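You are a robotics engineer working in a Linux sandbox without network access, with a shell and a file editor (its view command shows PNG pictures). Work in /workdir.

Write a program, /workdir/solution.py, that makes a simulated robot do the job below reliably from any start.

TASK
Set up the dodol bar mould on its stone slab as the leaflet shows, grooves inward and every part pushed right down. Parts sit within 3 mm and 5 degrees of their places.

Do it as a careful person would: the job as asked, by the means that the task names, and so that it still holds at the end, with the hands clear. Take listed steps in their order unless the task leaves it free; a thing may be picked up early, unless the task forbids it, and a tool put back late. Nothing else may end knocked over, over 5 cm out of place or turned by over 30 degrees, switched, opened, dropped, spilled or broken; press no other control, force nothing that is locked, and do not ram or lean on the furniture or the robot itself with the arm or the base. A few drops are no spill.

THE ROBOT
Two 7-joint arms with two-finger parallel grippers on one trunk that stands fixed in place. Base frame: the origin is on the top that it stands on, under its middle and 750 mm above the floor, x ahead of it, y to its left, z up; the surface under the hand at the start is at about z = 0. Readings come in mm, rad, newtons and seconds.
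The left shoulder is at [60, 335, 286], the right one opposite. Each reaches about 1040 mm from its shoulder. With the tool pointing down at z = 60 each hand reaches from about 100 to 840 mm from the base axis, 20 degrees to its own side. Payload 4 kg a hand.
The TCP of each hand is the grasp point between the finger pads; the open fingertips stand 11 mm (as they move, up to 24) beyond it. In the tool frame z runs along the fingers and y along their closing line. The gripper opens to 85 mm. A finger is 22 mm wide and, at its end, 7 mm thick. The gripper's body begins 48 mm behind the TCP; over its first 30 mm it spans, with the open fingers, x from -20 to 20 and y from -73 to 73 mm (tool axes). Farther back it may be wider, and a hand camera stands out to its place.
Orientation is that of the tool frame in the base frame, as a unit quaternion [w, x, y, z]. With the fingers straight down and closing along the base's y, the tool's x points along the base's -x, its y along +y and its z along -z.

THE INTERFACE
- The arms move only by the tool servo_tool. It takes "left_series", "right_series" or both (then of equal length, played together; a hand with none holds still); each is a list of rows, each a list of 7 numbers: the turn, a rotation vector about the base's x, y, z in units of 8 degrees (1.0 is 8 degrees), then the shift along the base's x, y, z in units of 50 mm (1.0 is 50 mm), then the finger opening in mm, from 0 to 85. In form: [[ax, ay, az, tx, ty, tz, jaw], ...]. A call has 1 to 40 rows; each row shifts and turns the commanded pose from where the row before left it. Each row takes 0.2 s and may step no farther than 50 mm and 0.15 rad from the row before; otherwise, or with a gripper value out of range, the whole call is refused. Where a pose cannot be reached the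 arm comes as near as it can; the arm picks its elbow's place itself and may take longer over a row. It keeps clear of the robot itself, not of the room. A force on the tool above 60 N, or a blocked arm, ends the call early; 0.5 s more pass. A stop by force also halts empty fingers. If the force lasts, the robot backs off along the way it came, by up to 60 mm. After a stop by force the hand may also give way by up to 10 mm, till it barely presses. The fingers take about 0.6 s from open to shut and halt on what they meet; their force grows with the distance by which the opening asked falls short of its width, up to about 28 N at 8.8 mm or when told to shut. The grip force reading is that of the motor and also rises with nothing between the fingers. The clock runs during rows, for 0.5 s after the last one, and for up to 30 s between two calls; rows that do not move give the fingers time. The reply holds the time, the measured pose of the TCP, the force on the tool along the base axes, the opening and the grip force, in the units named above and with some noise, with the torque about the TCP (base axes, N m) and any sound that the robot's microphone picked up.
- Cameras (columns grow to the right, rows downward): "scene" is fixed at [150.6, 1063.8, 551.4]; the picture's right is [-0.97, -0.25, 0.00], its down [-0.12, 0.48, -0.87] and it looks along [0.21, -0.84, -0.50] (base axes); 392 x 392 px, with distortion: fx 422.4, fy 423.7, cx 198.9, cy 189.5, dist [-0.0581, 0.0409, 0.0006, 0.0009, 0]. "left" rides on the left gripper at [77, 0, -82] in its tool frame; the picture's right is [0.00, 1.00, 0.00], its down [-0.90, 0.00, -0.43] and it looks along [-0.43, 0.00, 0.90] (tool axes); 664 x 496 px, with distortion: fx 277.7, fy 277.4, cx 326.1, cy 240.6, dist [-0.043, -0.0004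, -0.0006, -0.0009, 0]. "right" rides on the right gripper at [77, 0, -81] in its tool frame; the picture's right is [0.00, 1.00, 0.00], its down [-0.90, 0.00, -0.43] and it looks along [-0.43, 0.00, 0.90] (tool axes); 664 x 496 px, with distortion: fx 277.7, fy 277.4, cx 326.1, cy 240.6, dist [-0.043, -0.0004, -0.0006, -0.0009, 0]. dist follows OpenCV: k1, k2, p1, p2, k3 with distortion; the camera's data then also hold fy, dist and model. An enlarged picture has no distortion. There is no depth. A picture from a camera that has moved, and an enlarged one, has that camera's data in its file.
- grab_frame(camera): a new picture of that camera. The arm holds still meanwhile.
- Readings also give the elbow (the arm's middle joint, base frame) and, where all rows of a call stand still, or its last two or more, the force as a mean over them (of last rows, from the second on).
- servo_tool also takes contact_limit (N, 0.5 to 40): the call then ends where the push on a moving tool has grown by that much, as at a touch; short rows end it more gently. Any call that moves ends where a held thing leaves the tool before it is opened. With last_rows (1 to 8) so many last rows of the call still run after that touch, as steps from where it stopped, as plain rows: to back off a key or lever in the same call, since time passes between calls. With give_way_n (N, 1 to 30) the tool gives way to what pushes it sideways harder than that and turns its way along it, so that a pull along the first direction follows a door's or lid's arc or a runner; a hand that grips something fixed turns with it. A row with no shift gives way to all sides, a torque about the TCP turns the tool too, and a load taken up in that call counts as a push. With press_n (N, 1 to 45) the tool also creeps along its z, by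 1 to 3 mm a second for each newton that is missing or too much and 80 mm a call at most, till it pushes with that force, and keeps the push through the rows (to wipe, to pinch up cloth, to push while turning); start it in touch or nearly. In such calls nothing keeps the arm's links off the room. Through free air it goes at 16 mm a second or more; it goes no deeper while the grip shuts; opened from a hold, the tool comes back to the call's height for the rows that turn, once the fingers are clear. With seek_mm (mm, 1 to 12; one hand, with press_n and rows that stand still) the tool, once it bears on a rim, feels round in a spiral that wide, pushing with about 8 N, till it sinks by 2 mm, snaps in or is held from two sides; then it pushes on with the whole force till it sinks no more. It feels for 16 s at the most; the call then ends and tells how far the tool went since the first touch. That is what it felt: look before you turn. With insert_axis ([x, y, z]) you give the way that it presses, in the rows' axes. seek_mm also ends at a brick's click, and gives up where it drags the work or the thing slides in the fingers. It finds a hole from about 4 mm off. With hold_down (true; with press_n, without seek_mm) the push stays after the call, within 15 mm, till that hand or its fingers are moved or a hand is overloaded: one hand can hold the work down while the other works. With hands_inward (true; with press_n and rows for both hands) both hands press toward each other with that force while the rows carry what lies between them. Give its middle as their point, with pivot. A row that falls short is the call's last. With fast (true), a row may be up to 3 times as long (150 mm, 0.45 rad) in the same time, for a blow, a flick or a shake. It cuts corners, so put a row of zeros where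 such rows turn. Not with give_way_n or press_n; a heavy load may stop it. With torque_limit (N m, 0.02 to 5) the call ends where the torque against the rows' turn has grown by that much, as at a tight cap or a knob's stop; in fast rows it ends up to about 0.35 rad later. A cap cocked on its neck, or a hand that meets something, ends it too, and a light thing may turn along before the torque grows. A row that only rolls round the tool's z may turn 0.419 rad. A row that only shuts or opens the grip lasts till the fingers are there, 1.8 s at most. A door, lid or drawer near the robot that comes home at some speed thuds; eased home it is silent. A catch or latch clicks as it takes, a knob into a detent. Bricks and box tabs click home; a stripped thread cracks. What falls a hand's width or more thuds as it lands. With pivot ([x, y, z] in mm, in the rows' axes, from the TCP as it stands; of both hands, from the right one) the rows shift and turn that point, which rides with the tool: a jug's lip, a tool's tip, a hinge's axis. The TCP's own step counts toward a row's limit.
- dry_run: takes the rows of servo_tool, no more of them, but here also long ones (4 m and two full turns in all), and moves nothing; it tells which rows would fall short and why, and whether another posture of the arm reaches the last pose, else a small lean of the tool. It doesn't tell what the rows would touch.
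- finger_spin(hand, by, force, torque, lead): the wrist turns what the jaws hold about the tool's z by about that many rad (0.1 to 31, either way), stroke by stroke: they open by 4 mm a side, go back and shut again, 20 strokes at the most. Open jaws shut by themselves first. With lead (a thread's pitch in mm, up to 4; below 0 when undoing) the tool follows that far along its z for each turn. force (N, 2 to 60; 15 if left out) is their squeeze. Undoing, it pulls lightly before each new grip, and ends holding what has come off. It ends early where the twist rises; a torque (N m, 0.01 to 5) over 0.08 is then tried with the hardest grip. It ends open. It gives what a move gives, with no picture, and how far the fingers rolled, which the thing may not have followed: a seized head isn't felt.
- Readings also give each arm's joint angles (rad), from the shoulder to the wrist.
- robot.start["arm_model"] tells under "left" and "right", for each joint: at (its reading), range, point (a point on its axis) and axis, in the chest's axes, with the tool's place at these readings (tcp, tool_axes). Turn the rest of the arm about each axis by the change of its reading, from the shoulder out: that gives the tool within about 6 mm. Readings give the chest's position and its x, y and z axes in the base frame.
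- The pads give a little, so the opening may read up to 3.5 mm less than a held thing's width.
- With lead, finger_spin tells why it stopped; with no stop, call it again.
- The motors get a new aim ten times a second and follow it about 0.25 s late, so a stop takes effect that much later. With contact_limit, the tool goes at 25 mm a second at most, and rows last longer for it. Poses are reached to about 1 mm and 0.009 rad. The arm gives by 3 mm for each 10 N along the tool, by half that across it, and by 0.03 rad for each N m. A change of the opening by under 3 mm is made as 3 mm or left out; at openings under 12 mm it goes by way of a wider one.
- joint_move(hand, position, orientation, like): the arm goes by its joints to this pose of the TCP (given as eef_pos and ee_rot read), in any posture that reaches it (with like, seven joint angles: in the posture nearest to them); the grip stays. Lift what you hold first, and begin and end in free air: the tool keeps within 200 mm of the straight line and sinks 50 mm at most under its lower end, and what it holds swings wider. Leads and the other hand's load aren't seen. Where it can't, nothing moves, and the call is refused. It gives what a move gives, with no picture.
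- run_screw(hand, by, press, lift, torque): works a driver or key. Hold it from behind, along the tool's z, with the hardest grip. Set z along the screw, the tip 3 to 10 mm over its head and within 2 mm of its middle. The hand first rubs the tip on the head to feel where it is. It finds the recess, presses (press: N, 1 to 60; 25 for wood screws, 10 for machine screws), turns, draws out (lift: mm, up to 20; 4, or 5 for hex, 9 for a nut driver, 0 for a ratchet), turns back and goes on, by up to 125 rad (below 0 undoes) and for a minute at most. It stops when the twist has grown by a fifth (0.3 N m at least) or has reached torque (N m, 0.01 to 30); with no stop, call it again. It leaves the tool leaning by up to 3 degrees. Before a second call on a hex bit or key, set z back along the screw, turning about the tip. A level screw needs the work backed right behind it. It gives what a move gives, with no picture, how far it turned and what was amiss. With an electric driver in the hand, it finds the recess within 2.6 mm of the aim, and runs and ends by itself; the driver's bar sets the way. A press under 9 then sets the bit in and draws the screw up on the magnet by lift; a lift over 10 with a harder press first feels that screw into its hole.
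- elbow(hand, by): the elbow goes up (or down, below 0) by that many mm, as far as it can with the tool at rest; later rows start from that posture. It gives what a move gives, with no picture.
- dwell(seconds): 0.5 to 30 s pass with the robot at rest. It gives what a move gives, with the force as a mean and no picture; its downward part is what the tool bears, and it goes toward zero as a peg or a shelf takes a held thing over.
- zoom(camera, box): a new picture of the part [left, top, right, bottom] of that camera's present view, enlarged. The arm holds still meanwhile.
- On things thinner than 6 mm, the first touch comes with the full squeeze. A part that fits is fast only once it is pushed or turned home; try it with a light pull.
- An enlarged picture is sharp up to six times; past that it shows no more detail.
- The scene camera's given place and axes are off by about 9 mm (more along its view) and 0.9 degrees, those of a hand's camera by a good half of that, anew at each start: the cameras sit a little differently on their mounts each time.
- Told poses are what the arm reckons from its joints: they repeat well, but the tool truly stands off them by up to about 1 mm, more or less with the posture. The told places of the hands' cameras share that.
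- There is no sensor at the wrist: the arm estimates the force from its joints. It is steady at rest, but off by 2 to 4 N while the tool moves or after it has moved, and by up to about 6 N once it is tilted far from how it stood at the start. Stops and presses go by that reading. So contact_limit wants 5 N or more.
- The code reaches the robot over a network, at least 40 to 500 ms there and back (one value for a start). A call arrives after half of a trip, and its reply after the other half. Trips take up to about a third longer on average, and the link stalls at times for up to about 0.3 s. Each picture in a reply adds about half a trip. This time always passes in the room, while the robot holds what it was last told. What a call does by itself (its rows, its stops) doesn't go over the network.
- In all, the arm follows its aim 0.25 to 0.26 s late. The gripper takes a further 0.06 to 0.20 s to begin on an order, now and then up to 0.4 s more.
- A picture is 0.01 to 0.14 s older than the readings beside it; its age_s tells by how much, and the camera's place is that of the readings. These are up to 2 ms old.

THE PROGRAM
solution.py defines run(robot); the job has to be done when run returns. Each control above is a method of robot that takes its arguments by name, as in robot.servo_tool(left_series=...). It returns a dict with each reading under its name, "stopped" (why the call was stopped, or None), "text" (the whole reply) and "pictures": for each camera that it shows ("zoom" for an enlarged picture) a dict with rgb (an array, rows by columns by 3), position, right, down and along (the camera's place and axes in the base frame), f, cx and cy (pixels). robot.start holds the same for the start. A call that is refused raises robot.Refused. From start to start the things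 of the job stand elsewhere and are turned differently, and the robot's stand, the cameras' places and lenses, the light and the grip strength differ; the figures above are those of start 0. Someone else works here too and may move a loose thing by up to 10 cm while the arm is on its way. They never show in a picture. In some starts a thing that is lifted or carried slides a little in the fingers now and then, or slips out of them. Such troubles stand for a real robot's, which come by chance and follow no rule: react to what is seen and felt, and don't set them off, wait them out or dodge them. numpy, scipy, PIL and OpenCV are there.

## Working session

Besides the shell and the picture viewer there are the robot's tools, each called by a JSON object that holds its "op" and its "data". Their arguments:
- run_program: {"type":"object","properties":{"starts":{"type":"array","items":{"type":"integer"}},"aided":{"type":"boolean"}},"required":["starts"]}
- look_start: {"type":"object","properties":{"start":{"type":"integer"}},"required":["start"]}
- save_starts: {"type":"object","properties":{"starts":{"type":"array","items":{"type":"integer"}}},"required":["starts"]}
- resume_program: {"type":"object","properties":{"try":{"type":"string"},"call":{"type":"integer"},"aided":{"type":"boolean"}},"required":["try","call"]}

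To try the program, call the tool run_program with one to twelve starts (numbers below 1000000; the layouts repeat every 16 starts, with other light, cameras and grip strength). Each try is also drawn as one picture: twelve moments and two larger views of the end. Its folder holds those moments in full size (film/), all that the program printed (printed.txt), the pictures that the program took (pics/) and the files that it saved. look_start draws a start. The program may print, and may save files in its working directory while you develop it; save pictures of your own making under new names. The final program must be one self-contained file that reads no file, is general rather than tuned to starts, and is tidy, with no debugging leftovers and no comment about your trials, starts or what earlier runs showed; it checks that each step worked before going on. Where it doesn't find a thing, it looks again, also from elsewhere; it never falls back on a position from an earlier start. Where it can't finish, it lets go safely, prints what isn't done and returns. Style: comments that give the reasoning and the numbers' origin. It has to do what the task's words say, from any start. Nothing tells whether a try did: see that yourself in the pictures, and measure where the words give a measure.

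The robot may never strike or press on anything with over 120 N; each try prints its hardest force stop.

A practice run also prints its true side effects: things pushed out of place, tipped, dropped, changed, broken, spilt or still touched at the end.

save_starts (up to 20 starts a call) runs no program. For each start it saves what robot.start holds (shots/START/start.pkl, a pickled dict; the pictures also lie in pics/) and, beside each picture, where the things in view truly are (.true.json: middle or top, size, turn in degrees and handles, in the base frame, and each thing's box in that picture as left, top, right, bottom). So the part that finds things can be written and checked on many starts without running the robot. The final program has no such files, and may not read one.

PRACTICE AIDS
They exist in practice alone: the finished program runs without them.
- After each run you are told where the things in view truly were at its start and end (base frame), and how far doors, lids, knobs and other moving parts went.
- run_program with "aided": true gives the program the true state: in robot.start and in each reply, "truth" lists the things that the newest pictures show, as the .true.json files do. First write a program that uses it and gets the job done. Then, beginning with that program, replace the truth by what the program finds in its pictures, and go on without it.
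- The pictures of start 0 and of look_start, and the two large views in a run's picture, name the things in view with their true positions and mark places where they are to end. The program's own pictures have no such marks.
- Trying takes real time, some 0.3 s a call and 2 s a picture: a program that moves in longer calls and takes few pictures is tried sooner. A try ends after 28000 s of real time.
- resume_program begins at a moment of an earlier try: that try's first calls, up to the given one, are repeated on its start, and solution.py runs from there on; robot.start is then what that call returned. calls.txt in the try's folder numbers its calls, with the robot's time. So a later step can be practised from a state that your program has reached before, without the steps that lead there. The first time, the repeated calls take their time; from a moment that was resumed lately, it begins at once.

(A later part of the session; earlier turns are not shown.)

```bash
cd /workdir && ls -la . src tmp data runs | head -120
```

```text
.:
total 100
drwxr-xr-x  9 agent agent  4096 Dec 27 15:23 .
drwxr-xr-x 22 root  root   4096 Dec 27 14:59 ..
drwxr-xr-x  2 agent agent  4096 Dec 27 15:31 data
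drwxr-xr-x  2 agent agent  4096 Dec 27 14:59 pics
drwxr-xr-x 23 agent agent  4096 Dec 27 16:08 runs
drwxr-xr-x 18 agent agent  4096 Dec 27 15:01 shots
-rw-r--r--  1 agent agent 61246 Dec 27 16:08 solution.py
drwxr-xr-x  2 agent agent  4096 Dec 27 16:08 src
drwxr-xr-x  3 agent agent  4096 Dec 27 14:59 start0
drwxr-xr-x  2 agent agent  4096 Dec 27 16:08 tmp

data:
total 316616
drwxr-xr-x 2 agent agent     4096 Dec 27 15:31 .
drwxr-xr-x 9 agent agent     4096 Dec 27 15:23 ..
-rw-r--r-- 1 agent agent     5543 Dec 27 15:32 gt0.pkl
-rw-r--r-- 1 agent agent     5543 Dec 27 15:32 gt1.pkl
-rw-r--r-- 1 agent agent     5543 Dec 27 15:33 gt10.pkl
-rw-r--r-- 1 agent agent     5543 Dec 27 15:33 gt11.pkl
-rw-r--r-- 1 agent agent     5543 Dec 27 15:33 gt12.pkl
-rw-r--r-- 1 agent agent     5543 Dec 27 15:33 gt13.pkl
-rw-r--r-- 1 agent agent     5543 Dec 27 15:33 gt14.pkl
-rw-r--r-- 1 agent agent     5543 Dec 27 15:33 gt15.pkl
-rw-r--r-- 1 agent agent     5543 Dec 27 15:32 gt2.pkl
-rw-r--r-- 1 agent agent     5543 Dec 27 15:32 gt3.pkl
-rw-r--r-- 1 agent agent     5543 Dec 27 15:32 gt4.pkl
-rw-r--r-- 1 agent agent     5543 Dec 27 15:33 gt5.pkl
-rw-r--r-- 1 agent agent     5543 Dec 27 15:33 gt6.pkl
-rw-r--r-- 1 agent agent     5543 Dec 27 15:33 gt7.pkl
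-rw-r--r-- 1 agent agent     5543 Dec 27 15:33 gt8.pkl
-rw-r--r-- 1 agent agent     5543 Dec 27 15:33 gt9.pkl
-rw-r--r-- 1 agent agent 20253779 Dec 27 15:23 s0.pkl
-rw-r--r-- 1 agent agent 20253779 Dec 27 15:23 s1.pkl
-rw-r--r-- 1 agent agent 20253779 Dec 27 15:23 s10.pkl
-rw-r--r-- 1 agent agent 20253779 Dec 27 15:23 s11.pkl
-rw-r--r-- 1 agent agent 20253779 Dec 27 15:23 s12.pkl
-rw-r--r-- 1 agent agent 20253779 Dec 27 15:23 s13.pkl
-rw-r--r-- 1 agent agent 20253779 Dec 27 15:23 s14.pkl
-rw-r--r-- 1 agent agent 20253798 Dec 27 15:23 s15.pkl
-rw-r--r-- 1 agent agent 20253779 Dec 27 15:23 s2.pkl
-rw-r--r-- 1 agent agent 20253779 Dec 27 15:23 s3.pkl
-rw-r--r-- 1 agent agent 20253779 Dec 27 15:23 s4.pkl
-rw-r--r-- 1 agent agent 20253779 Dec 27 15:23 s5.pkl
-rw-r--r-- 1 agent agent 20253779 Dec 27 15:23 s6.pkl
-rw-r--r-- 1 agent agent 20253779 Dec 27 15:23 s7.pkl
-rw-r--r-- 1 agent agent 20253779 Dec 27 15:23 s8.pkl
-rw-r--r-- 1 agent agent 20253950 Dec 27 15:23 s9.pkl

runs:
total 92
drwxr-xr-x 23 agent agent 4096 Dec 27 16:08 .
drwxr-xr-x  9 agent agent 4096 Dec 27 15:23 ..
drwxr-xr-x  3 agent agent 4096 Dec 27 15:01 002_start14
drwxr-xr-x  4 agent agent 4096 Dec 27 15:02 003_start14
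drwxr-xr-x  4 agent agent 4096 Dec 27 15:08 004_start14
drwxr-xr-x  4 agent agent 4096 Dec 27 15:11 005_start14
drwxr-xr-x  4 agent agent 4096 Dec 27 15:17 006_start0
drwxr-xr-x  4 agent agent 4096 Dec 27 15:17 006_start3
drwxr-xr-x  4 agent agent 4096 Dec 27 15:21 007_start1
drwxr-xr-x  4 agent agent 4096 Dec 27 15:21 007_start10
drwxr-xr-x  4 agent agent 4096 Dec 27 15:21 007_start11
drwxr-xr-x  4 agent agent 4096 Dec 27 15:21 007_start12
drwxr-xr-x  4 agent agent 4096 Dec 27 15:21 007_start13
drwxr-xr-x  4 agent agent 4096 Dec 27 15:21 007_start2
drwxr-xr-x  4 agent agent 4096 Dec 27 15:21 007_start4
drwxr-xr-x  4 agent agent 4096 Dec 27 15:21 007_start5
drwxr-xr-x  4 agent agent 4096 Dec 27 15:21 007_start6
drwxr-xr-x  4 agent agent 4096 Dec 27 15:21 007_start7
drwxr-xr-x  4 agent agent 4096 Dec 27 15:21 007_start8
drwxr-xr-x  4 agent agent 4096 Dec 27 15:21 007_start9
drwxr-xr-x  4 agent agent 4096 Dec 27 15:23 008_start14
drwxr-xr-x  4 agent agent 4096 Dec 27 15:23 008_start15
drwxr-xr-x  4 agent agent 4096 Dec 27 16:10 009_start14

src:
total 84
drwxr-xr-x 2 agent agent  4096 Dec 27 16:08 .
drwxr-xr-x 9 agent agent  4096 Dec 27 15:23 ..
-rw-r--r-- 1 agent agent   648 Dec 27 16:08 01_dev.py
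-rw-r--r-- 1 agent agent  5052 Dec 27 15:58 10_geometry.py
-rw-r--r-- 1 agent agent 10521 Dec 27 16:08 20_shapes.py
-rw-r--r-- 1 agent agent  3197 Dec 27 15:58 30_kinematics.py
-rw-r--r-- 1 agent agent 10890 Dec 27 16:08 40_vision.py
-rw-r--r-- 1 agent agent 10775 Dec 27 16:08 50_search.py
-rw-r--r-- 1 agent agent  5765 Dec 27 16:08 60_arm.py
-rw-r--r-- 1 agent agent 13481 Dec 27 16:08 70_bench.py

tmp:
total 27100
drwxr-xr-x 2 agent agent    4096 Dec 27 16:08 .
drwxr-xr-x 9 agent agent    4096 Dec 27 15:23 ..
-rw-r--r-- 1 agent agent 1911429 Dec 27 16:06 a.png
-rw-r--r-- 1 agent agent     161 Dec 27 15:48 all8.sh
-rw-r--r-- 1 agent agent  766795 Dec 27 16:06 b.png
-rw-r--r-- 1 agent agent 1141921 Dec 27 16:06 c.png
-rw-r--r-- 1 agent agent 3466856 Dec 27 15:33 col.pkl
-rw-r--r-- 1 agent agent    2276 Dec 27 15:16 collect_tail.py
-rw-r--r-- 1 agent agent    5213 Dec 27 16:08 dev.py
-rw-r--r-- 1 agent agent    1682 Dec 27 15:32 gt.py
-rw-r--r-- 1 agent agent    1175 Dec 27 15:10 kin.py
-rw-r--r-- 1 agent agent 5028565 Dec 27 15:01 m0.png
-rw-r--r-- 1 agent agent 5238313 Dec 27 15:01 m1.png
-rw-r--r-- 1 agent agent 5000948 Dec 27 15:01 m2.png
-rw-r--r-- 1 agent agent 5089727 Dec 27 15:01 m3.png
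-rw-r--r-- 1 agent agent     675 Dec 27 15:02 mont.py
-rw-r--r-- 1 agent agent     441 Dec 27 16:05 o1
-rw-r--r-- 1 agent agent     588 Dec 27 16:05 o2
-rw-r--r-- 1 agent agent    2479 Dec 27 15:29 s14.pkl
-rw-r--r-- 1 agent agent     979 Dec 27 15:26 t1.py
-rw-r--r-- 1 agent agent    1143 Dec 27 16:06 t10.py
-rw-r--r-- 1 agent agent    1464 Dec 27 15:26 t2.py
-rw-r--r-- 1 agent agent     267 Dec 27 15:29 t3.py
-rw-r--r-- 1 agent agent     558 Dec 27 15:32 t4.py
-rw-r--r-- 1 agent agent    2999 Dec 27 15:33 t5.py
-rw-r--r-- 1 agent agent     781 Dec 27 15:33 t6.py
-rw-r--r-- 1 agent agent     489 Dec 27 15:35 t7.py
-rw-r--r-- 1 agent agent    1353 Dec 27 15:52 t8.py
```

```bash
cd /workdir && cat src/01_dev.py src/10_geometry.py src/20_shapes.py src/30_kinematics.py
```

```text
import pickle, time, traceback  # dev
SHOTS = []  # dev
DEBUG = globals().get("DEBUG")  # dev
T0 = time.time()  # dev
def note(*a):  # dev
    np.set_printoptions(precision=2, suppress=True, linewidth=200)  # dev
    print(f"[{time.time() - T0:5.0f} p{len(SHOTS)}]", *(round(float(x), 2) if isinstance(x, (float, np.floating)) else x for x in a), flush=True)  # dev
def show(T):  # dev
    return f"[{T[0,3]:.1f} {T[1,3]:.1f} {T[2,3]:.1f}] y{heading(T[:3,0]):.1f} p{np.degrees(np.arcsin(np.clip(T[2,0],-1,1))):.1f} r{np.degrees(np.arctan2(T[2,1],T[2,2])):.1f}"  # dev
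def six(T):  # dev
    return to_vector(T) * [1, 1, 1, 57.3, 57.3, 57.3]  # dev
import itertools

import cv2
import numpy as np
from scipy.spatial.transform import Rotation

# ---------------------------------------------------------------------------
# Geometry. Poses are 4 x 4 matrices in mm; angles that are named are degrees.
# ---------------------------------------------------------------------------
X, Y, Z = np.eye(3)


def pose(place=(0, 0, 0), axes=None):
    T = np.eye(4)
    T[:3, 3] = place
    if axes is not None:
        T[:3, :3] = axes
    return T


def shift(x=0.0, y=0.0, z=0.0):
    return pose((x, y, z))


def rodrigues(vector):
    return cv2.Rodrigues(np.asarray(vector, float))[0]


def turn(axis, degrees):
    return pose(axes=rodrigues(np.radians(degrees) * axis))


def inverse(T):
    return np.linalg.inv(T)


def carry(T, points):
    return np.asarray(points, float) @ T[:3, :3].T + T[:3, 3]


def to_vector(T):
    """Shift (mm) and rotation vector (rad) of a pose."""
    return np.r_[T[:3, 3], Rotation.from_matrix(T[:3, :3]).as_rotvec()]


def from_vector(v):
    return pose(v[:3], rodrigues(v[3:]))


def apart(A, B):
    """Distance (mm) and angle (degrees) between two poses."""
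    v = to_vector(inverse(A) @ B)
    return length(v[:3]), np.degrees(length(v[3:]))


def length(v):
    return np.sqrt(np.einsum("...i,...i->...", v, v))


def unit(v):
    return v / np.maximum(length(v), 1e-9)[..., None]


def cross(a, b):
    return a[..., [1, 2, 0]] * b[..., [2, 0, 1]] - a[..., [2, 0, 1]] * b[..., [1, 2, 0]]


def heading(v):
    return np.degrees(np.arctan2(v[1], v[0]))


def raised(T, height):
    return shift(z=height) @ T


class Boxes:
    """A set of oriented boxes; all sight and collision tests use these."""

    def __init__(self, centres=(), halves=(), axes=None):
        self.centres = np.reshape(centres, (-1, 3)).astype(float)
        self.halves = np.reshape(halves, (-1, 3)).astype(float)
        self.axes = np.tile(np.eye(3), (len(self.centres), 1, 1)) if axes is None else np.reshape(axes, (-1, 3, 3))

    @staticmethod
    def spanning(*spans):
        """Axis-aligned boxes, each given as (x0, x1, y0, y1, z0, z1)."""
        s = np.reshape(spans, (-1, 3, 2)).astype(float)
        return Boxes(s.mean(2), np.abs(s[..., 1] - s[..., 0]) / 2)

    @staticmethod
    def bar(a, b, half_x, half_y):
        """A box from point a to point b, with one side as near to x as can be."""
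        a, b = np.asarray(a, float), np.asarray(b, float)
        z = unit(b - a)
        y = unit(cross(z, X if abs(z[0]) < 0.99 else Z))
        return Boxes((a + b) / 2, (half_x, half_y, length(b - a) / 2), np.c_[cross(y, z), y, z])

    @staticmethod
    def join(sets):
        sets = [Boxes(), *sets]
        return Boxes(*(np.concatenate([getattr(s, k) for s in sets]) for k in ("centres", "halves", "axes")))

    def __add__(self, other):
        return Boxes.join([self, other])

    def moved(self, T):
        return Boxes(carry(T, self.centres), self.halves, T[:3, :3] @ self.axes)

    def grown(self, margin):
        return Boxes(self.centres, np.maximum(self.halves + margin, 0.05), self.axes)

    def corners(self):
        signs = np.array(list(itertools.product((-1, 1), repeat=3)))
        return self.centres[:, None] + (signs * self.halves[:, None]) @ self.axes.transpose(0, 2, 1)

    def hold(self, points):
        """For each point, whether it lies in a box."""
        return (np.abs((points - self.centres[:, None]) @ self.axes) < self.halves[:, None]).all(2).any(0)

    def hides(self, points, eye):
        """For each point, whether a box lies between it and the eye."""
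        if len(points) == 0:
            return np.zeros(0, bool)
        sight, offsets = points.mean(0) - eye, self.centres - eye
        aside = offsets - np.clip(offsets @ sight / (sight @ sight), 0, 1)[:, None] * sight
        near = length(aside) < length(self.halves) + length(points - eye - sight).max()
        into = self.axes[near].transpose(0, 2, 1)
        ray = into @ (points - eye).T + 1e-9
        middle, reach = into @ offsets[near][..., None] / ray, self.halves[near][..., None] / np.abs(ray)
        enter, leave = (middle - reach).max(1), (middle + reach).min(1)
        return ((enter < leave) & (enter < 1) & (enter > 0)).any(0)

    def gap(self, other, limit=60.0):
        """Clearance to another set, by separating axes; below 0 they overlap."""
        d = other.centres[None] - self.centres[:, None]
        spheres = length(self.halves)[:, None] + length(other.halves)
        i, j = np.nonzero(length(d) - spheres < limit)
        if len(i) == 0:
            return limit
        A, B = self.axes[i].transpose(0, 2, 1), other.axes[j].transpose(0, 2, 1)
        tests = np.concatenate([A, B, unit(cross(A[:, :, None], B[:, None])).reshape(-1, 9, 3)], 1)
        room = (np.abs(tests @ d[i, j][..., None]) - np.abs(tests @ self.axes[i]) @ self.halves[i][..., None]
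                - np.abs(tests @ other.axes[j]) @ other.halves[j][..., None])[..., 0]
        room[length(tests) < 0.5] = -np.inf
        return min(limit, room.max(1).min())


# ---------------------------------------------------------------------------
# The things. Sizes are measured in enlarged pictures, places in the leaflet's
# view from above. In a part's frame x is its length, y its thickness, z up.
# ---------------------------------------------------------------------------
SLAB_TOP = 26.0        # above the table
PIN_X, PIN_Y = 105.0, 56.0
RAIL_Y = 55.0          # the holes sit 1 mm off the rail's middle, away from the grooves
PIN_LENGTH = 25.0
RAIL_HEIGHT = 42.0
END_X = 82.0           # wide grooves, 13 mm for a board of 12
DIVIDER_X = 39.0       # narrow grooves, 5 mm for a divider of 4
PEG_LENGTH = 12.0
TRAY_TOP = 8.0         # the white boards that the parts come on


class Shape:
    """Solid boxes, and points along the edges that show in a picture."""

    SPACING = 1.5

    def __init__(self):
        self.solid, self.core, self.rows, self.colour = Boxes(), Boxes(), [], None

    def edge(self, a, b, normals, widths, radius=0.0, side=0):
        """A straight edge between two faces; a and b lie on the axis of its rounding."""
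        a, b = np.array(a, float), np.array(b, float)
        whole = length(b - a)
        margin = min(1.5, whole / 3)  # corners pull the edge search off
        count = max(1, round((whole - 2 * margin) / self.SPACING))
        for s in margin + (np.arange(count) + 0.5) * (whole - 2 * margin) / count:
            self.rows.append([*(a + (b - a) * s / whole), *unit(b - a), *normals[0], *normals[1], *widths, radius, side])

    def block(self, span, radius=0.0):
        """The solid of a box. Its core is a little smaller, so as not to hide its own edges."""
        self.solid += Boxes.spanning(span)
        self.core += Boxes.spanning(span).grown(-0.3 - 0.3 * radius)

    def box(self, span, radius, bottom=True):
        self.block(span, radius)
        middle, half = self.solid.centres[-1], self.solid.halves[-1]
        for k, i, j in ((0, 1, 2), (1, 0, 2), (2, 0, 1)):
            for si, sj in itertools.product((-1, 1), repeat=2):
                if j == 2 and sj < 0 and not bottom:
                    continue
                ni, nj, along = si * np.eye(3)[i], sj * np.eye(3)[j], np.eye(3)[k] * (half[k] - radius)
                at = middle + (ni + nj) * (half - radius)
                self.edge(at - along, at + along, (ni, nj), (2 * half[j], 2 * half[i]), radius)
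        return self

    def rim(self, centre, radius, face, width, inward):
        """The circle where a flat face meets the wall of a hole or a peg."""
        for angle in np.linspace(0, 2 * np.pi, round(2 * np.pi * radius / self.SPACING), endpoint=False):
            out = np.array([np.cos(angle), np.sin(angle), 0])
            self.rows.append([*(centre + radius * out), *cross(Z, out), *face, *(-out if inward else out),
                              width, width, 0, 0])

    def peg(self, x, y, foot, tip, radius):
        """An upright pin with a 2 mm chamfer at its tip."""
        way = np.sign(tip - foot)
        self.solid += Boxes.spanning((x - radius, x + radius, y - radius, y + radius, foot, tip))
        self.core += Boxes(self.solid.centres[-1], self.solid.halves[-1] * [0.55, 0.55, 0.9])
        for side in (-1, 1):
            self.edge((x, y, foot), (x, y, tip - 2 * way), (0 * Z, 0 * Z), (0, 0), radius, side)

    def skin(self, colour, span, spacing):
        """Points on the faces of a box, each with its face's normal times the area that it stands for."""
        box, points, patches = Boxes.spanning(span), [], []
        middle, half = box.centres[0], box.halves[0]
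        for (k, i, j), side in itertools.product(((0, 1, 2), (1, 0, 2), (2, 0, 1)), (-1, 1)):
            area = 4 * half[i] * half[j]
            count = int(np.ceil(np.sqrt(area) / spacing * 4))
            p = np.full((count, 3), side * half[k])
            p[:, i] = ((np.arange(count) + 0.5) / count * 2 - 1) * half[i]
            p[:, j] = (((np.arange(count) + 1) * 0.618034 % 1) * 2 - 1) * half[j]
            points += list(middle + p)
            patches += [side * area / max(count, 1) * np.eye(3)[k]] * count
        self.colour, self.spots, self.patches = colour, np.array(points), np.array(patches)
        return self

    def finish(self):
        rows = np.array(self.rows)
        self.points, self.tangents = rows[:, 0:3], rows[:, 3:6]
        self.normals = rows[:, 6:12].reshape(-1, 2, 3)
        self.widths, self.radii, self.sides = rows[:, 12:14], rows[:, 14], rows[:, 15]
        self.ranks = np.arange(len(rows)) * 0.618034 % 1  # any cut of these ranks thins the points evenly
        self.half = np.abs(self.solid.corners()).max((0, 1))
        return self


def rail_shape():
    """240 x 20 x 42 mm, with grooves 5 mm deep on its +y side and a 9 mm hole through each end."""
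    shape, h = Shape(), RAIL_HEIGHT / 2
    grooves = [(END_X, 6.5), (DIVIDER_X, 2.5), (0, 2.5), (-DIVIDER_X, 2.5), (-END_X, 6.5)]
    cuts = [120, *(x + s * w for x, w in grooves for s in (1, -1)), -120]
    shape.block((-120, 120, -10, 5, -h, h))
    outline = [(-120, -10), (120, -10)]
    for a, b in zip(cuts[::2], cuts[1::2]):
        shape.block((b, a, 3, 10, -h, h))
        outline += [(a, 5), (a, 10), (b, 10), (b, 5)]
    outline = np.array([(x, y, 0.0) for x, y in outline[:2] + outline[3:-1]])
    sides = np.roll(outline, -1, 0) - outline
    lengths, normals = length(sides), cross(unit(sides), Z)
    for i, (a, side) in enumerate(zip(outline, sides)):
        for up in (Z, -Z):
            shape.edge(a + h * up, a + side + h * up, (up, normals[i]), (15, RAIL_HEIGHT))
        if cross(sides[i - 1], side)[2] > 0:  # the inner corners of a groove lie in the dark
            shape.edge(a - h * Z, a + h * Z, (normals[i - 1], normals[i]), (lengths[i - 1], lengths[i]))
    for x, up in itertools.product((-PIN_X, PIN_X), (Z, -Z)):
        shape.rim(x * X + (RAIL_Y - PIN_Y) * Y + h * up, 4.5, up, 6, inward=True)
    return shape.skin("wood", (-120, 120, -10, 10, -h, h), 12).finish()


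def board_shape(thickness, height, colour):
    span = (-49.5, 49.5, -thickness / 2, thickness / 2, -height / 2, height / 2)
    return Shape().box(span, 0.8).skin(colour, span, 10).finish()


def clip_shape():
    """A steel strip with two pegs below and a black grip on top; the origin is mid-height."""
    strip, grip = (-66, 66, -7.8, 7.8, -5, -1), (-22, 22, -6, 6, -1, 17)
    shape = Shape().box(strip, 0.5).box(grip, 2.5, bottom=False).skin("black", grip, 6)
    for x in (-PIN_Y, PIN_Y):
        shape.peg(x, 0, -5, -5 - PEG_LENGTH, 4)
    return shape.finish()


def slab_shape():
    """The origin is the middle of the top face."""
    shape = Shape().box((-130, 130, -85, 85, -SLAB_TOP, 0), 2, bottom=False)
    for x, y in itertools.product((-PIN_X, PIN_X), (-PIN_Y, PIN_Y)):
        shape.peg(x, y, 0, PIN_LENGTH, 4)
    return shape.skin("stone", (-130, 130, -85, 85, 0, 0), 8).finish()


def tray_shape():
    """A parts board; the origin is the middle of its top face."""
    shape = Shape().box((-155, 155, -135, 135, -TRAY_TOP, 0), 2, bottom=False)
    return shape.skin("white", (-155, 155, -135, 135, 0, 0), 10).finish()


def leaflet_shape():
    """The origin is the middle of its lower edge; its prop stands behind the face."""
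    shape = Shape().box((-210, 210, 0, 2, 0, 300), 0).skin("other", (-210, 210, 0, 0, 0, 300), 10)
    shape.solid += Boxes.spanning((-210, 210, 0, 130, 0, 200))
    return shape.finish()


def stand_shape(spans):
    """What stands on a parts board, in the board's frame."""
    shape = Shape()
    for span in spans:
        shape.box(span, 0.5, bottom=False)
    return shape.finish()


SHAPES = {
    "rail": rail_shape(),
    "end board": board_shape(12, 42, "wood"),
    "divider": board_shape(4, 52, "teal"),
    "clip": clip_shape(),
    "slab": slab_shape(),
    "tray": tray_shape(),
    "rests": stand_shape((x - 14, x + 14, -35, 35, 0, 14) for x in (55, 120)),
    "fins": stand_shape((x + s * gap, x + s * (gap + 4), -35, 35, 0, 11) for s in (-1, 1)
                        for x, gap in ((-110, 2.8), (-55, 2.8), (0, 2.8), (60.5, 6.8), (121, 6.8))),
    "leaflet": leaflet_shape(),
}
PARTS = {"rail": 2, "divider": 3, "end board": 2, "clip": 2}  # how many there are, the easiest to see first
TABLE = Boxes.spanning((-300, 1000, -1200, 1200, -300, 0))
DARK = {"leaflet": SHAPES["leaflet"].solid.grown(3), "fins": SHAPES["fins"].solid.grown(2),
        "slab": Boxes.spanning(*((s * 129, s * 132, -87, 87, -SLAB_TOP, 1) for s in (-1, 1)),
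                               *((-132, 132, s * 84, s * 87, -SLAB_TOP, 1) for s in (-1, 1)))}
# Things that can only slide and turn on the table: their pose at x = y = 0 with no turn.
STANDING = {"slab": shift(z=SLAB_TOP), "tray": shift(z=TRAY_TOP), "leaflet": shift(z=5.5) @ turn(X, -30)}


def fingertip(opening):
    """How far the tips stand beyond the TCP. They swing on links of 57 mm: 11 mm open, 24 mm nearly shut."""
    return 24 - 57.15 * (1 - np.sqrt(1 - (opening / 114.3 - 0.094) ** 2))


def finger_boxes(opening):
    """Fingers and their linkage in the tool frame."""
    tip, h = fingertip(opening), opening / 2
    swing = np.radians(40.6) - np.arcsin(opening / 114.3 - 0.094) - 0.12
    crank = np.array([30.6 + 31.7 * np.cos(swing), -83.5 + 31.7 * np.sin(swing)])
    knuckle, elbow = (h + 7.5, tip - 44.5), (h + 25.5, tip - 51)
    bars = [((h + 3.75, tip), (h + 3.75, tip - 38), 11, 3.75), ((h + 6, tip - 12), (h + 11, tip - 48), 11, 5),
            ((h + 2, tip - 42), (h + 31, tip - 52), 14, 7), ((13, -77.5), knuckle, 19.5, 6),
            (elbow, crank, 14, 7), ((30.6, -83.5), crank + [5, 0], 12, 8)]
    return Boxes.join(Boxes.bar((0, s * a[0], a[1]), (0, s * b[0], b[1]), wide, thick)
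                      for a, b, wide, thick in bars for s in (-1, 1))


# Palm, gripper body, wrist, and the cameras that stand out from them (tool frame).
PALM = Boxes.spanning((-22, 22, -38, 38, -80, -62), (-34, 34, -42, 42, -145, -78))
WRIST = Boxes.spanning((-46, 46, -46, 46, -350, -145))
CAMERAS = Boxes.spanning((30, 100, -22, 22, -125, -68), (-68, -30, -22, 22, -115, -68), (30, 90, -48, 48, -205, -150))
# The stand between the arms: a round foot, a plate, and a pole that leans back.
STAND = (Boxes.spanning((-50, 50, -50, 50, 0, 60), (-90, 88, -35, 35, 60, 100))
         + Boxes.bar((20, 0, 90), (-100, 0, 700), 28, 28))


def hand_boxes(opening, margin=5):
    """The whole hand, with a margin round all but the fingers."""
    return finger_boxes(opening) + (PALM + WRIST + CAMERAS).grown(margin)


class Chain:
    """Kinematics of one arm, from the joint axes that the robot tells."""

    def __init__(self, model, chest):
        self.limits = np.array(model["range"])
        self.points = carry(chest, model["point"])
        self.axes = unit(np.array(model["axis"]) @ chest[:3, :3].T)
        self.tool = chest @ pose(model["tcp"], Rotation.from_matrix(np.array(model["tool_axes"]).T).as_matrix())
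        # Restate the model for all readings at zero: the arm then stands straight
        # up, and its axes lie along z and y by turns.
        frames = self.frames(-np.array(model["at"]))
        self.points = np.array([carry(F, p) for F, p in zip(frames, self.points)])
        self.axes = np.array([F[:3, :3] @ a for F, a in zip(frames, self.axes)])
        self.tool = frames[-1] @ self.tool
        self.signs = np.sign(self.axes[np.arange(7), [2, 1, 2, 1, 2, 1, 2]])
        self.shoulder = np.r_[self.points[0, :2], self.points[1, 2]]
        self.upper, self.fore = np.diff(self.points[[1, 3, 5], 2])
        self.wrist_in_tool = carry(inverse(self.tool), self.points[5])

    def frames(self, q):
        F, frames = np.eye(4), []
        for point, axis, angle in zip(self.points, self.axes, q):
            R = rodrigues(axis * angle)
            F = F @ pose(point - R @ point, R)
            frames.append(F)
        return frames

    def forward(self, q):
        """Tool pose and the places of shoulder, elbow and wrist."""
        F = self.frames(q)
        return F[6] @ self.tool, np.array([carry(F[i], self.points[i]) for i in (1, 3, 5)])

    def postures(self, T, swivel):
        """Joint angles that reach T with joint 3 at swivel (0: elbow straight up)."""
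        wrist = carry(T, self.wrist_in_tool)
        aim, q = wrist.copy(), np.zeros(7)
        for _ in range(3):  # later rounds take out the few mm by which the axes miss each other
            d = aim - self.shoulder
            cosine = (d @ d - self.upper ** 2 - self.fore ** 2) / (2 * self.upper * self.fore)
            if abs(cosine) >= 1:
                return []
            bend = np.arccos(cosine)
            out, side = self.fore * np.sin(bend) * np.array([np.cos(swivel), np.sin(swivel)])
            if np.hypot(*d[:2]) <= abs(side):
                return []
            ahead = np.sqrt(d[:2] @ d[:2] - side ** 2)
            q[:4] = self.signs[:4] * [np.arctan2(d[1], d[0]) - np.arctan2(side, ahead),
                                      np.arctan2(ahead, d[2]) - np.arctan2(out, self.upper + self.fore * cosine),
                                      swivel, bend]
            F = self.frames(q[:4])[3]
            aim += wrist - carry(F, self.points[5])
        M = F[:3, :3].T @ T[:3, :3] @ self.tool[:3, :3].T
        euler = np.array([np.arctan2(M[1, 2], M[0, 2]), np.arccos(np.clip(M[2, 2], -1, 1)),
                          np.arctan2(M[2, 1], -M[2, 0])])
        both = [euler, euler * [1, -1, 1] + [np.pi, 0, np.pi]]
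        return [np.r_[q[:4], (self.signs[4:] * e + np.pi) % (2 * np.pi) - np.pi] for e in both]

    def slack(self, q):
        """How far (rad) each joint is from its nearer stop."""
        return np.minimum(q - self.limits[:, 0], self.limits[:, 1] - q)
```

```bash
cd /workdir && cat src/40_vision.py
```

```text
# ---------------------------------------------------------------------------
# Measuring: the models' edges are laid onto the edges in the pictures.
# ---------------------------------------------------------------------------
class Node:
    """A pose that a fit may adjust, given relative to its parent."""

    def __init__(self, local, parent=None):
        self.local, self.parent = local, parent

    def world(self):
        return self.local if self.parent is None else self.parent.world() @ self.local

    def lineage(self):
        return [(self, self.world())] + ([] if self.parent is None else self.parent.lineage())

    def hang_on(self, parent):
        """Ride on another parent (or on none) from now on, without moving."""
        self.local = self.world() if parent is None else inverse(parent.world()) @ self.world()
        self.parent = parent


class Thing(Node):
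    def __init__(self, kind, local, parent=None):
        super().__init__(local, parent)
        self.kind, self.shape = kind, SHAPES[kind]
        self.views = []  # the pictures that show it where it is now

    def solid(self):
        return self.shape.solid.moved(self.world())


class View:
    """A picture. station is the tool's pose when it was taken, mount the camera's pose on the tool."""

    def __init__(self, picture, station, mount, blockers):
        self.lens = np.array([[picture["f"], 0, picture["cx"]], [0, picture.get("fy", picture["f"]), picture["cy"]], Z])
        self.focal, self.size = picture["f"], np.array(picture["rgb"].shape[1::-1])
        straight = cv2.initUndistortRectifyMap(self.lens, np.array(picture.get("dist", np.zeros(5)), float), None,
                                               self.lens, self.size.tolist(), cv2.CV_32FC1)
        self.smooth = cv2.remap(cv2.GaussianBlur(picture["rgb"][..., :3].astype(np.float32), (0, 0), 0.7), *straight,
                                cv2.INTER_LINEAR, borderMode=cv2.BORDER_REPLICATE)
        self.station, self.mount, self.blockers = station, mount, blockers
        self.table = self.colours = None  # the table's tints in it, and the colour maps once they are needed

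    def camera(self):
        return self.station.world() @ self.mount.local

    def project(self, points):
        """Pixels and depths of base-frame points; those behind the lens fall outside the picture."""
        M = self.lens @ inverse(self.camera())[:3]
        if points.size == 0:
            return points[..., :2], points[..., 2]
        pixels = cv2.perspectiveTransform(points.reshape(1, -1, 3).astype(float), M).reshape(*points.shape[:-1], 2)
        depth = points @ M[2, :3] + M[2, 3]
        pixels[depth <= 15] = -1e4
        return pixels, depth

    def inside(self, pixels, margin=0):
        within = np.abs(pixels - (self.size - 1) / 2) <= (self.size - 1) / 2 - margin
        return within[..., 0] & within[..., 1]

    def sample(self, image, pixels):
        return cv2.remap(image, pixels.astype(np.float32), None, cv2.INTER_LINEAR, borderMode=cv2.BORDER_REPLICATE)


# Wood on the wooden table differs in tint rather than in brightness, so tint counts more.
CONTRASTS = np.array([[0.33, 0.33, 0.33], [1.5, -1.5, 0], [0, 1.5, -1.5]])


class Match:
    """The visible edge points of a thing in a view, each with the picture's edge nearest to it."""

    def __init__(self, view, thing, others, reach):
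        self.view, self.thing = view, thing
        self.choose_points(others)
        if len(self.points):
            self.search(reach)

    def choose_points(self, others):
        view, shape, T = self.view, self.thing.shape, self.thing.world()
        eye = view.camera()[:3, 3]
        sight = carry(inverse(T), eye) - shape.points
        scale = view.focal / length(sight)  # pixels per mm
        sight = unit(sight)
        across = cross(shape.tangents, sight)
        facing = np.einsum("nkj,nj->nk", shape.normals, sight)
        spaced = shape.ranks < shape.SPACING * scale * length(across) / 5  # one in 5 pixels
        i = np.nonzero(spaced & ((facing > 0).any(1) | (shape.sides != 0)))[0]
        across, facing, scale, middle = unit(across[i]), facing[i], scale[i], unit(shape.normals[i].sum(1))
        # A rounded edge shows as its outline, or with both faces in sight as a crease on its middle.
        crease = (facing > 0).all(1)
        outward = across * np.where(shape.sides[i] != 0, shape.sides[i], np.sign((across * middle).sum(1)))[:, None]
        local = shape.points[i] + shape.radii[i, None] * np.where(crease[:, None], middle, outward)
        points = carry(T, local)
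        pixels, _ = view.project(points)
        k = np.nonzero(view.inside(pixels, 5))[0]
        k = k[~(shape.core.moved(T) + others + view.blockers).hides(points[k], eye)]
        way = unit(view.project(points[k] + 0.1 * shape.tangents[i[k]] @ T[:3, :3].T)[0] - pixels[k])
        self.points, self.pixels, self.scale, self.crease = local[k], pixels[k], scale[k], crease[k]
        self.way, self.normal = way, way[:, ::-1] * [-1, 1]
        # Doubt, in pixels: of the picture, of the model, of a crease's place on its
        # rounding, and of two edges that a narrow face brings close together.
        narrow = np.maximum(facing[k], 0) * shape.widths[i[k]] * self.scale[:, None]
        self.doubt = np.sqrt(0.3 ** 2 + self.scale ** 2 * (0.08 ** 2 + (0.5 * self.crease * shape.radii[i[k]]) ** 2)
                             + ((narrow * np.exp(-(narrow / 4) ** 2)) ** 2).sum(1))

    def search(self, reach):
        """Find the edge within reach (mm) across each point, to a fraction of a pixel."""
        self.reach = np.clip(reach * self.scale, 2.0, 30.0)
        most = int(self.reach.max()) + 3
        steps = np.arange(-most, most + 1.0)
        line = self.pixels[:, None] + steps[:, None] * self.normal[:, None]
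        profile = sum(self.view.sample(self.view.smooth, line + s * self.way[:, None]) for s in (-1.5, 0, 1.5)) / 3
        slope = (profile[:, 2:] - profile[:, :-2]) / 2
        strength = np.sqrt(cv2.transform(cv2.transform(slope, CONTRASTS) ** 2, np.ones((1, 3))))
        before, here, after = strength[:, :-2], strength[:, 1:-1], strength[:, 2:]
        steps = steps[2:-2]
        merit = np.sqrt(here) * np.exp(-(steps / self.reach[:, None]) ** 2)
        merit[(here < before) | (here <= after) | (np.abs(steps) > self.reach[:, None] + 0.5)] = 0
        at = np.arange(len(merit)), merit.argmax(1)
        bend = np.minimum(before[at] - 2 * here[at] + after[at], -1e-6)
        self.offset = steps[at[1]] + np.clip(0.5 * (before[at] - after[at]) / bend, -0.5, 0.5)
        # Grain and noise reach about 2.5 grey levels a pixel; a clear edge has 8 or more.
        self.trust = np.clip((here[at] - 2.5) / 5.5, 0, 1) * (merit[at] > 0)
        self.found = self.pixels + self.offset[:, None] * self.normal


def fit(views, things, free, reaches, around=(), begun=None):
    """Adjust the free nodes till the things' edges lie on the pictures' edges.

    free maps each node to its doubt: three mm and three degrees about its pose in begun, or its present one.
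    reaches (mm) narrow the edge search round by round; the things in around only hide others.
    Returns the covariance of each free node.
    """
    slot = {node: slice(6 * i, 6 * i + 6) for i, node in enumerate(free)}
    begun = begun or {node: node.local for node in free}
    stiffness = np.concatenate([np.r_[d[:3], np.radians(d[3:])] for d in free.values()]) ** -2.0
    for reach in reaches:
        matches = match_all(views, things, around, reach)
        for width in (0.6, 0.35, 0.25):
            H = np.diag(stiffness)
            b = -stiffness * np.concatenate([to_vector(inverse(begun[n]) @ n.local) for n in free])
            for m in matches:
                camera = m.view.camera()
                points = carry(m.thing.world(), m.points)
                pixels, depth = m.view.project(points)
                miss = ((pixels - m.found) * m.normal).sum(1)
                ray = carry(inverse(camera), points)[:, :2] / depth[:, None]
                pull = np.c_[m.normal, -(m.normal * ray).sum(1)] @ camera[:3, :3].T * (m.view.focal / depth)[:, None]
                J = np.zeros((len(miss), len(b)))
                for sign, line in ((1, m.thing.lineage()), (-1, m.view.station.lineage() + [(m.view.mount, camera)])):
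                    for node, T in line:
                        if node in slot:
                            g = sign * pull @ T[:3, :3]
                            J[:, slot[node]] += np.c_[g, cross(carry(inverse(T), points), g)]
                # Neighbouring points err together, so about eight of them count as one.
                cut = np.maximum(width * m.reach, 2 * m.doubt)
                weight = m.trust / m.doubt ** 2 / 8 / (1 + (miss / cut) ** 2) ** 2
                H += J.T @ (weight[:, None] * J)
                b -= J.T @ (weight * miss)
            step = np.linalg.solve(H, b)
            for node in free:
                node.local = node.local @ from_vector(step[slot[node]])
    covariance = np.linalg.inv(H)
    return {node: covariance[s, s] for node, s in slot.items()}


def match_all(views, things, around, reach):
    cores = {t: t.shape.core.moved(t.world()) for t in (*things, *around)}
    matches = []
    for thing in things:
        others = Boxes.join(c for t, c in cores.items() if t is not thing)
        matches += [Match(view, thing, others, reach) for view in views]
    return [m for m in matches if len(m.points)]


def support(views, thing, around=(), slack=0.4):
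    """The share of a thing's visible edge points that lie on an edge (within slack mm), and their number."""
    matches = match_all(views, [thing], around, 2 * slack)
    if not matches:
        return 0.0, 0
    hits = np.concatenate([np.minimum(2 * m.trust, 1) * (np.abs(m.offset) < 0.6 + slack * m.scale + m.doubt)
                           for m in matches])
    return hits.mean(), len(hits)


def thrown(T, doubt, dice):
    """A random pose within the doubt about T."""
    return T @ from_vector(0.8 * dice.normal(size=6) * np.r_[doubt[:3], np.radians(doubt[3:])])


def best_fit(views, thing, free, reaches, around=(), tries=8, enough=0.93):
    """A fit can catch on a neighbouring edge, so it starts anew from elsewhere within the doubt till it is good."""
    begun, best, dice = {node: node.local for node in free}, (-1, None), np.random.default_rng(0)
    for attempt in range(tries):
        for node, doubt in free.items():
            node.local = thrown(begun[node], doubt, dice) if attempt else begun[node]
        fit(views, [thing], free, reaches, around, begun)
        share = support(views, thing, around)[0]
        if share > best[0]:
            best = share, {node: node.local for node in free}
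        if share >= enough:
            break
    for node in free:
        node.local = best[1][node]
    return best[0]
```

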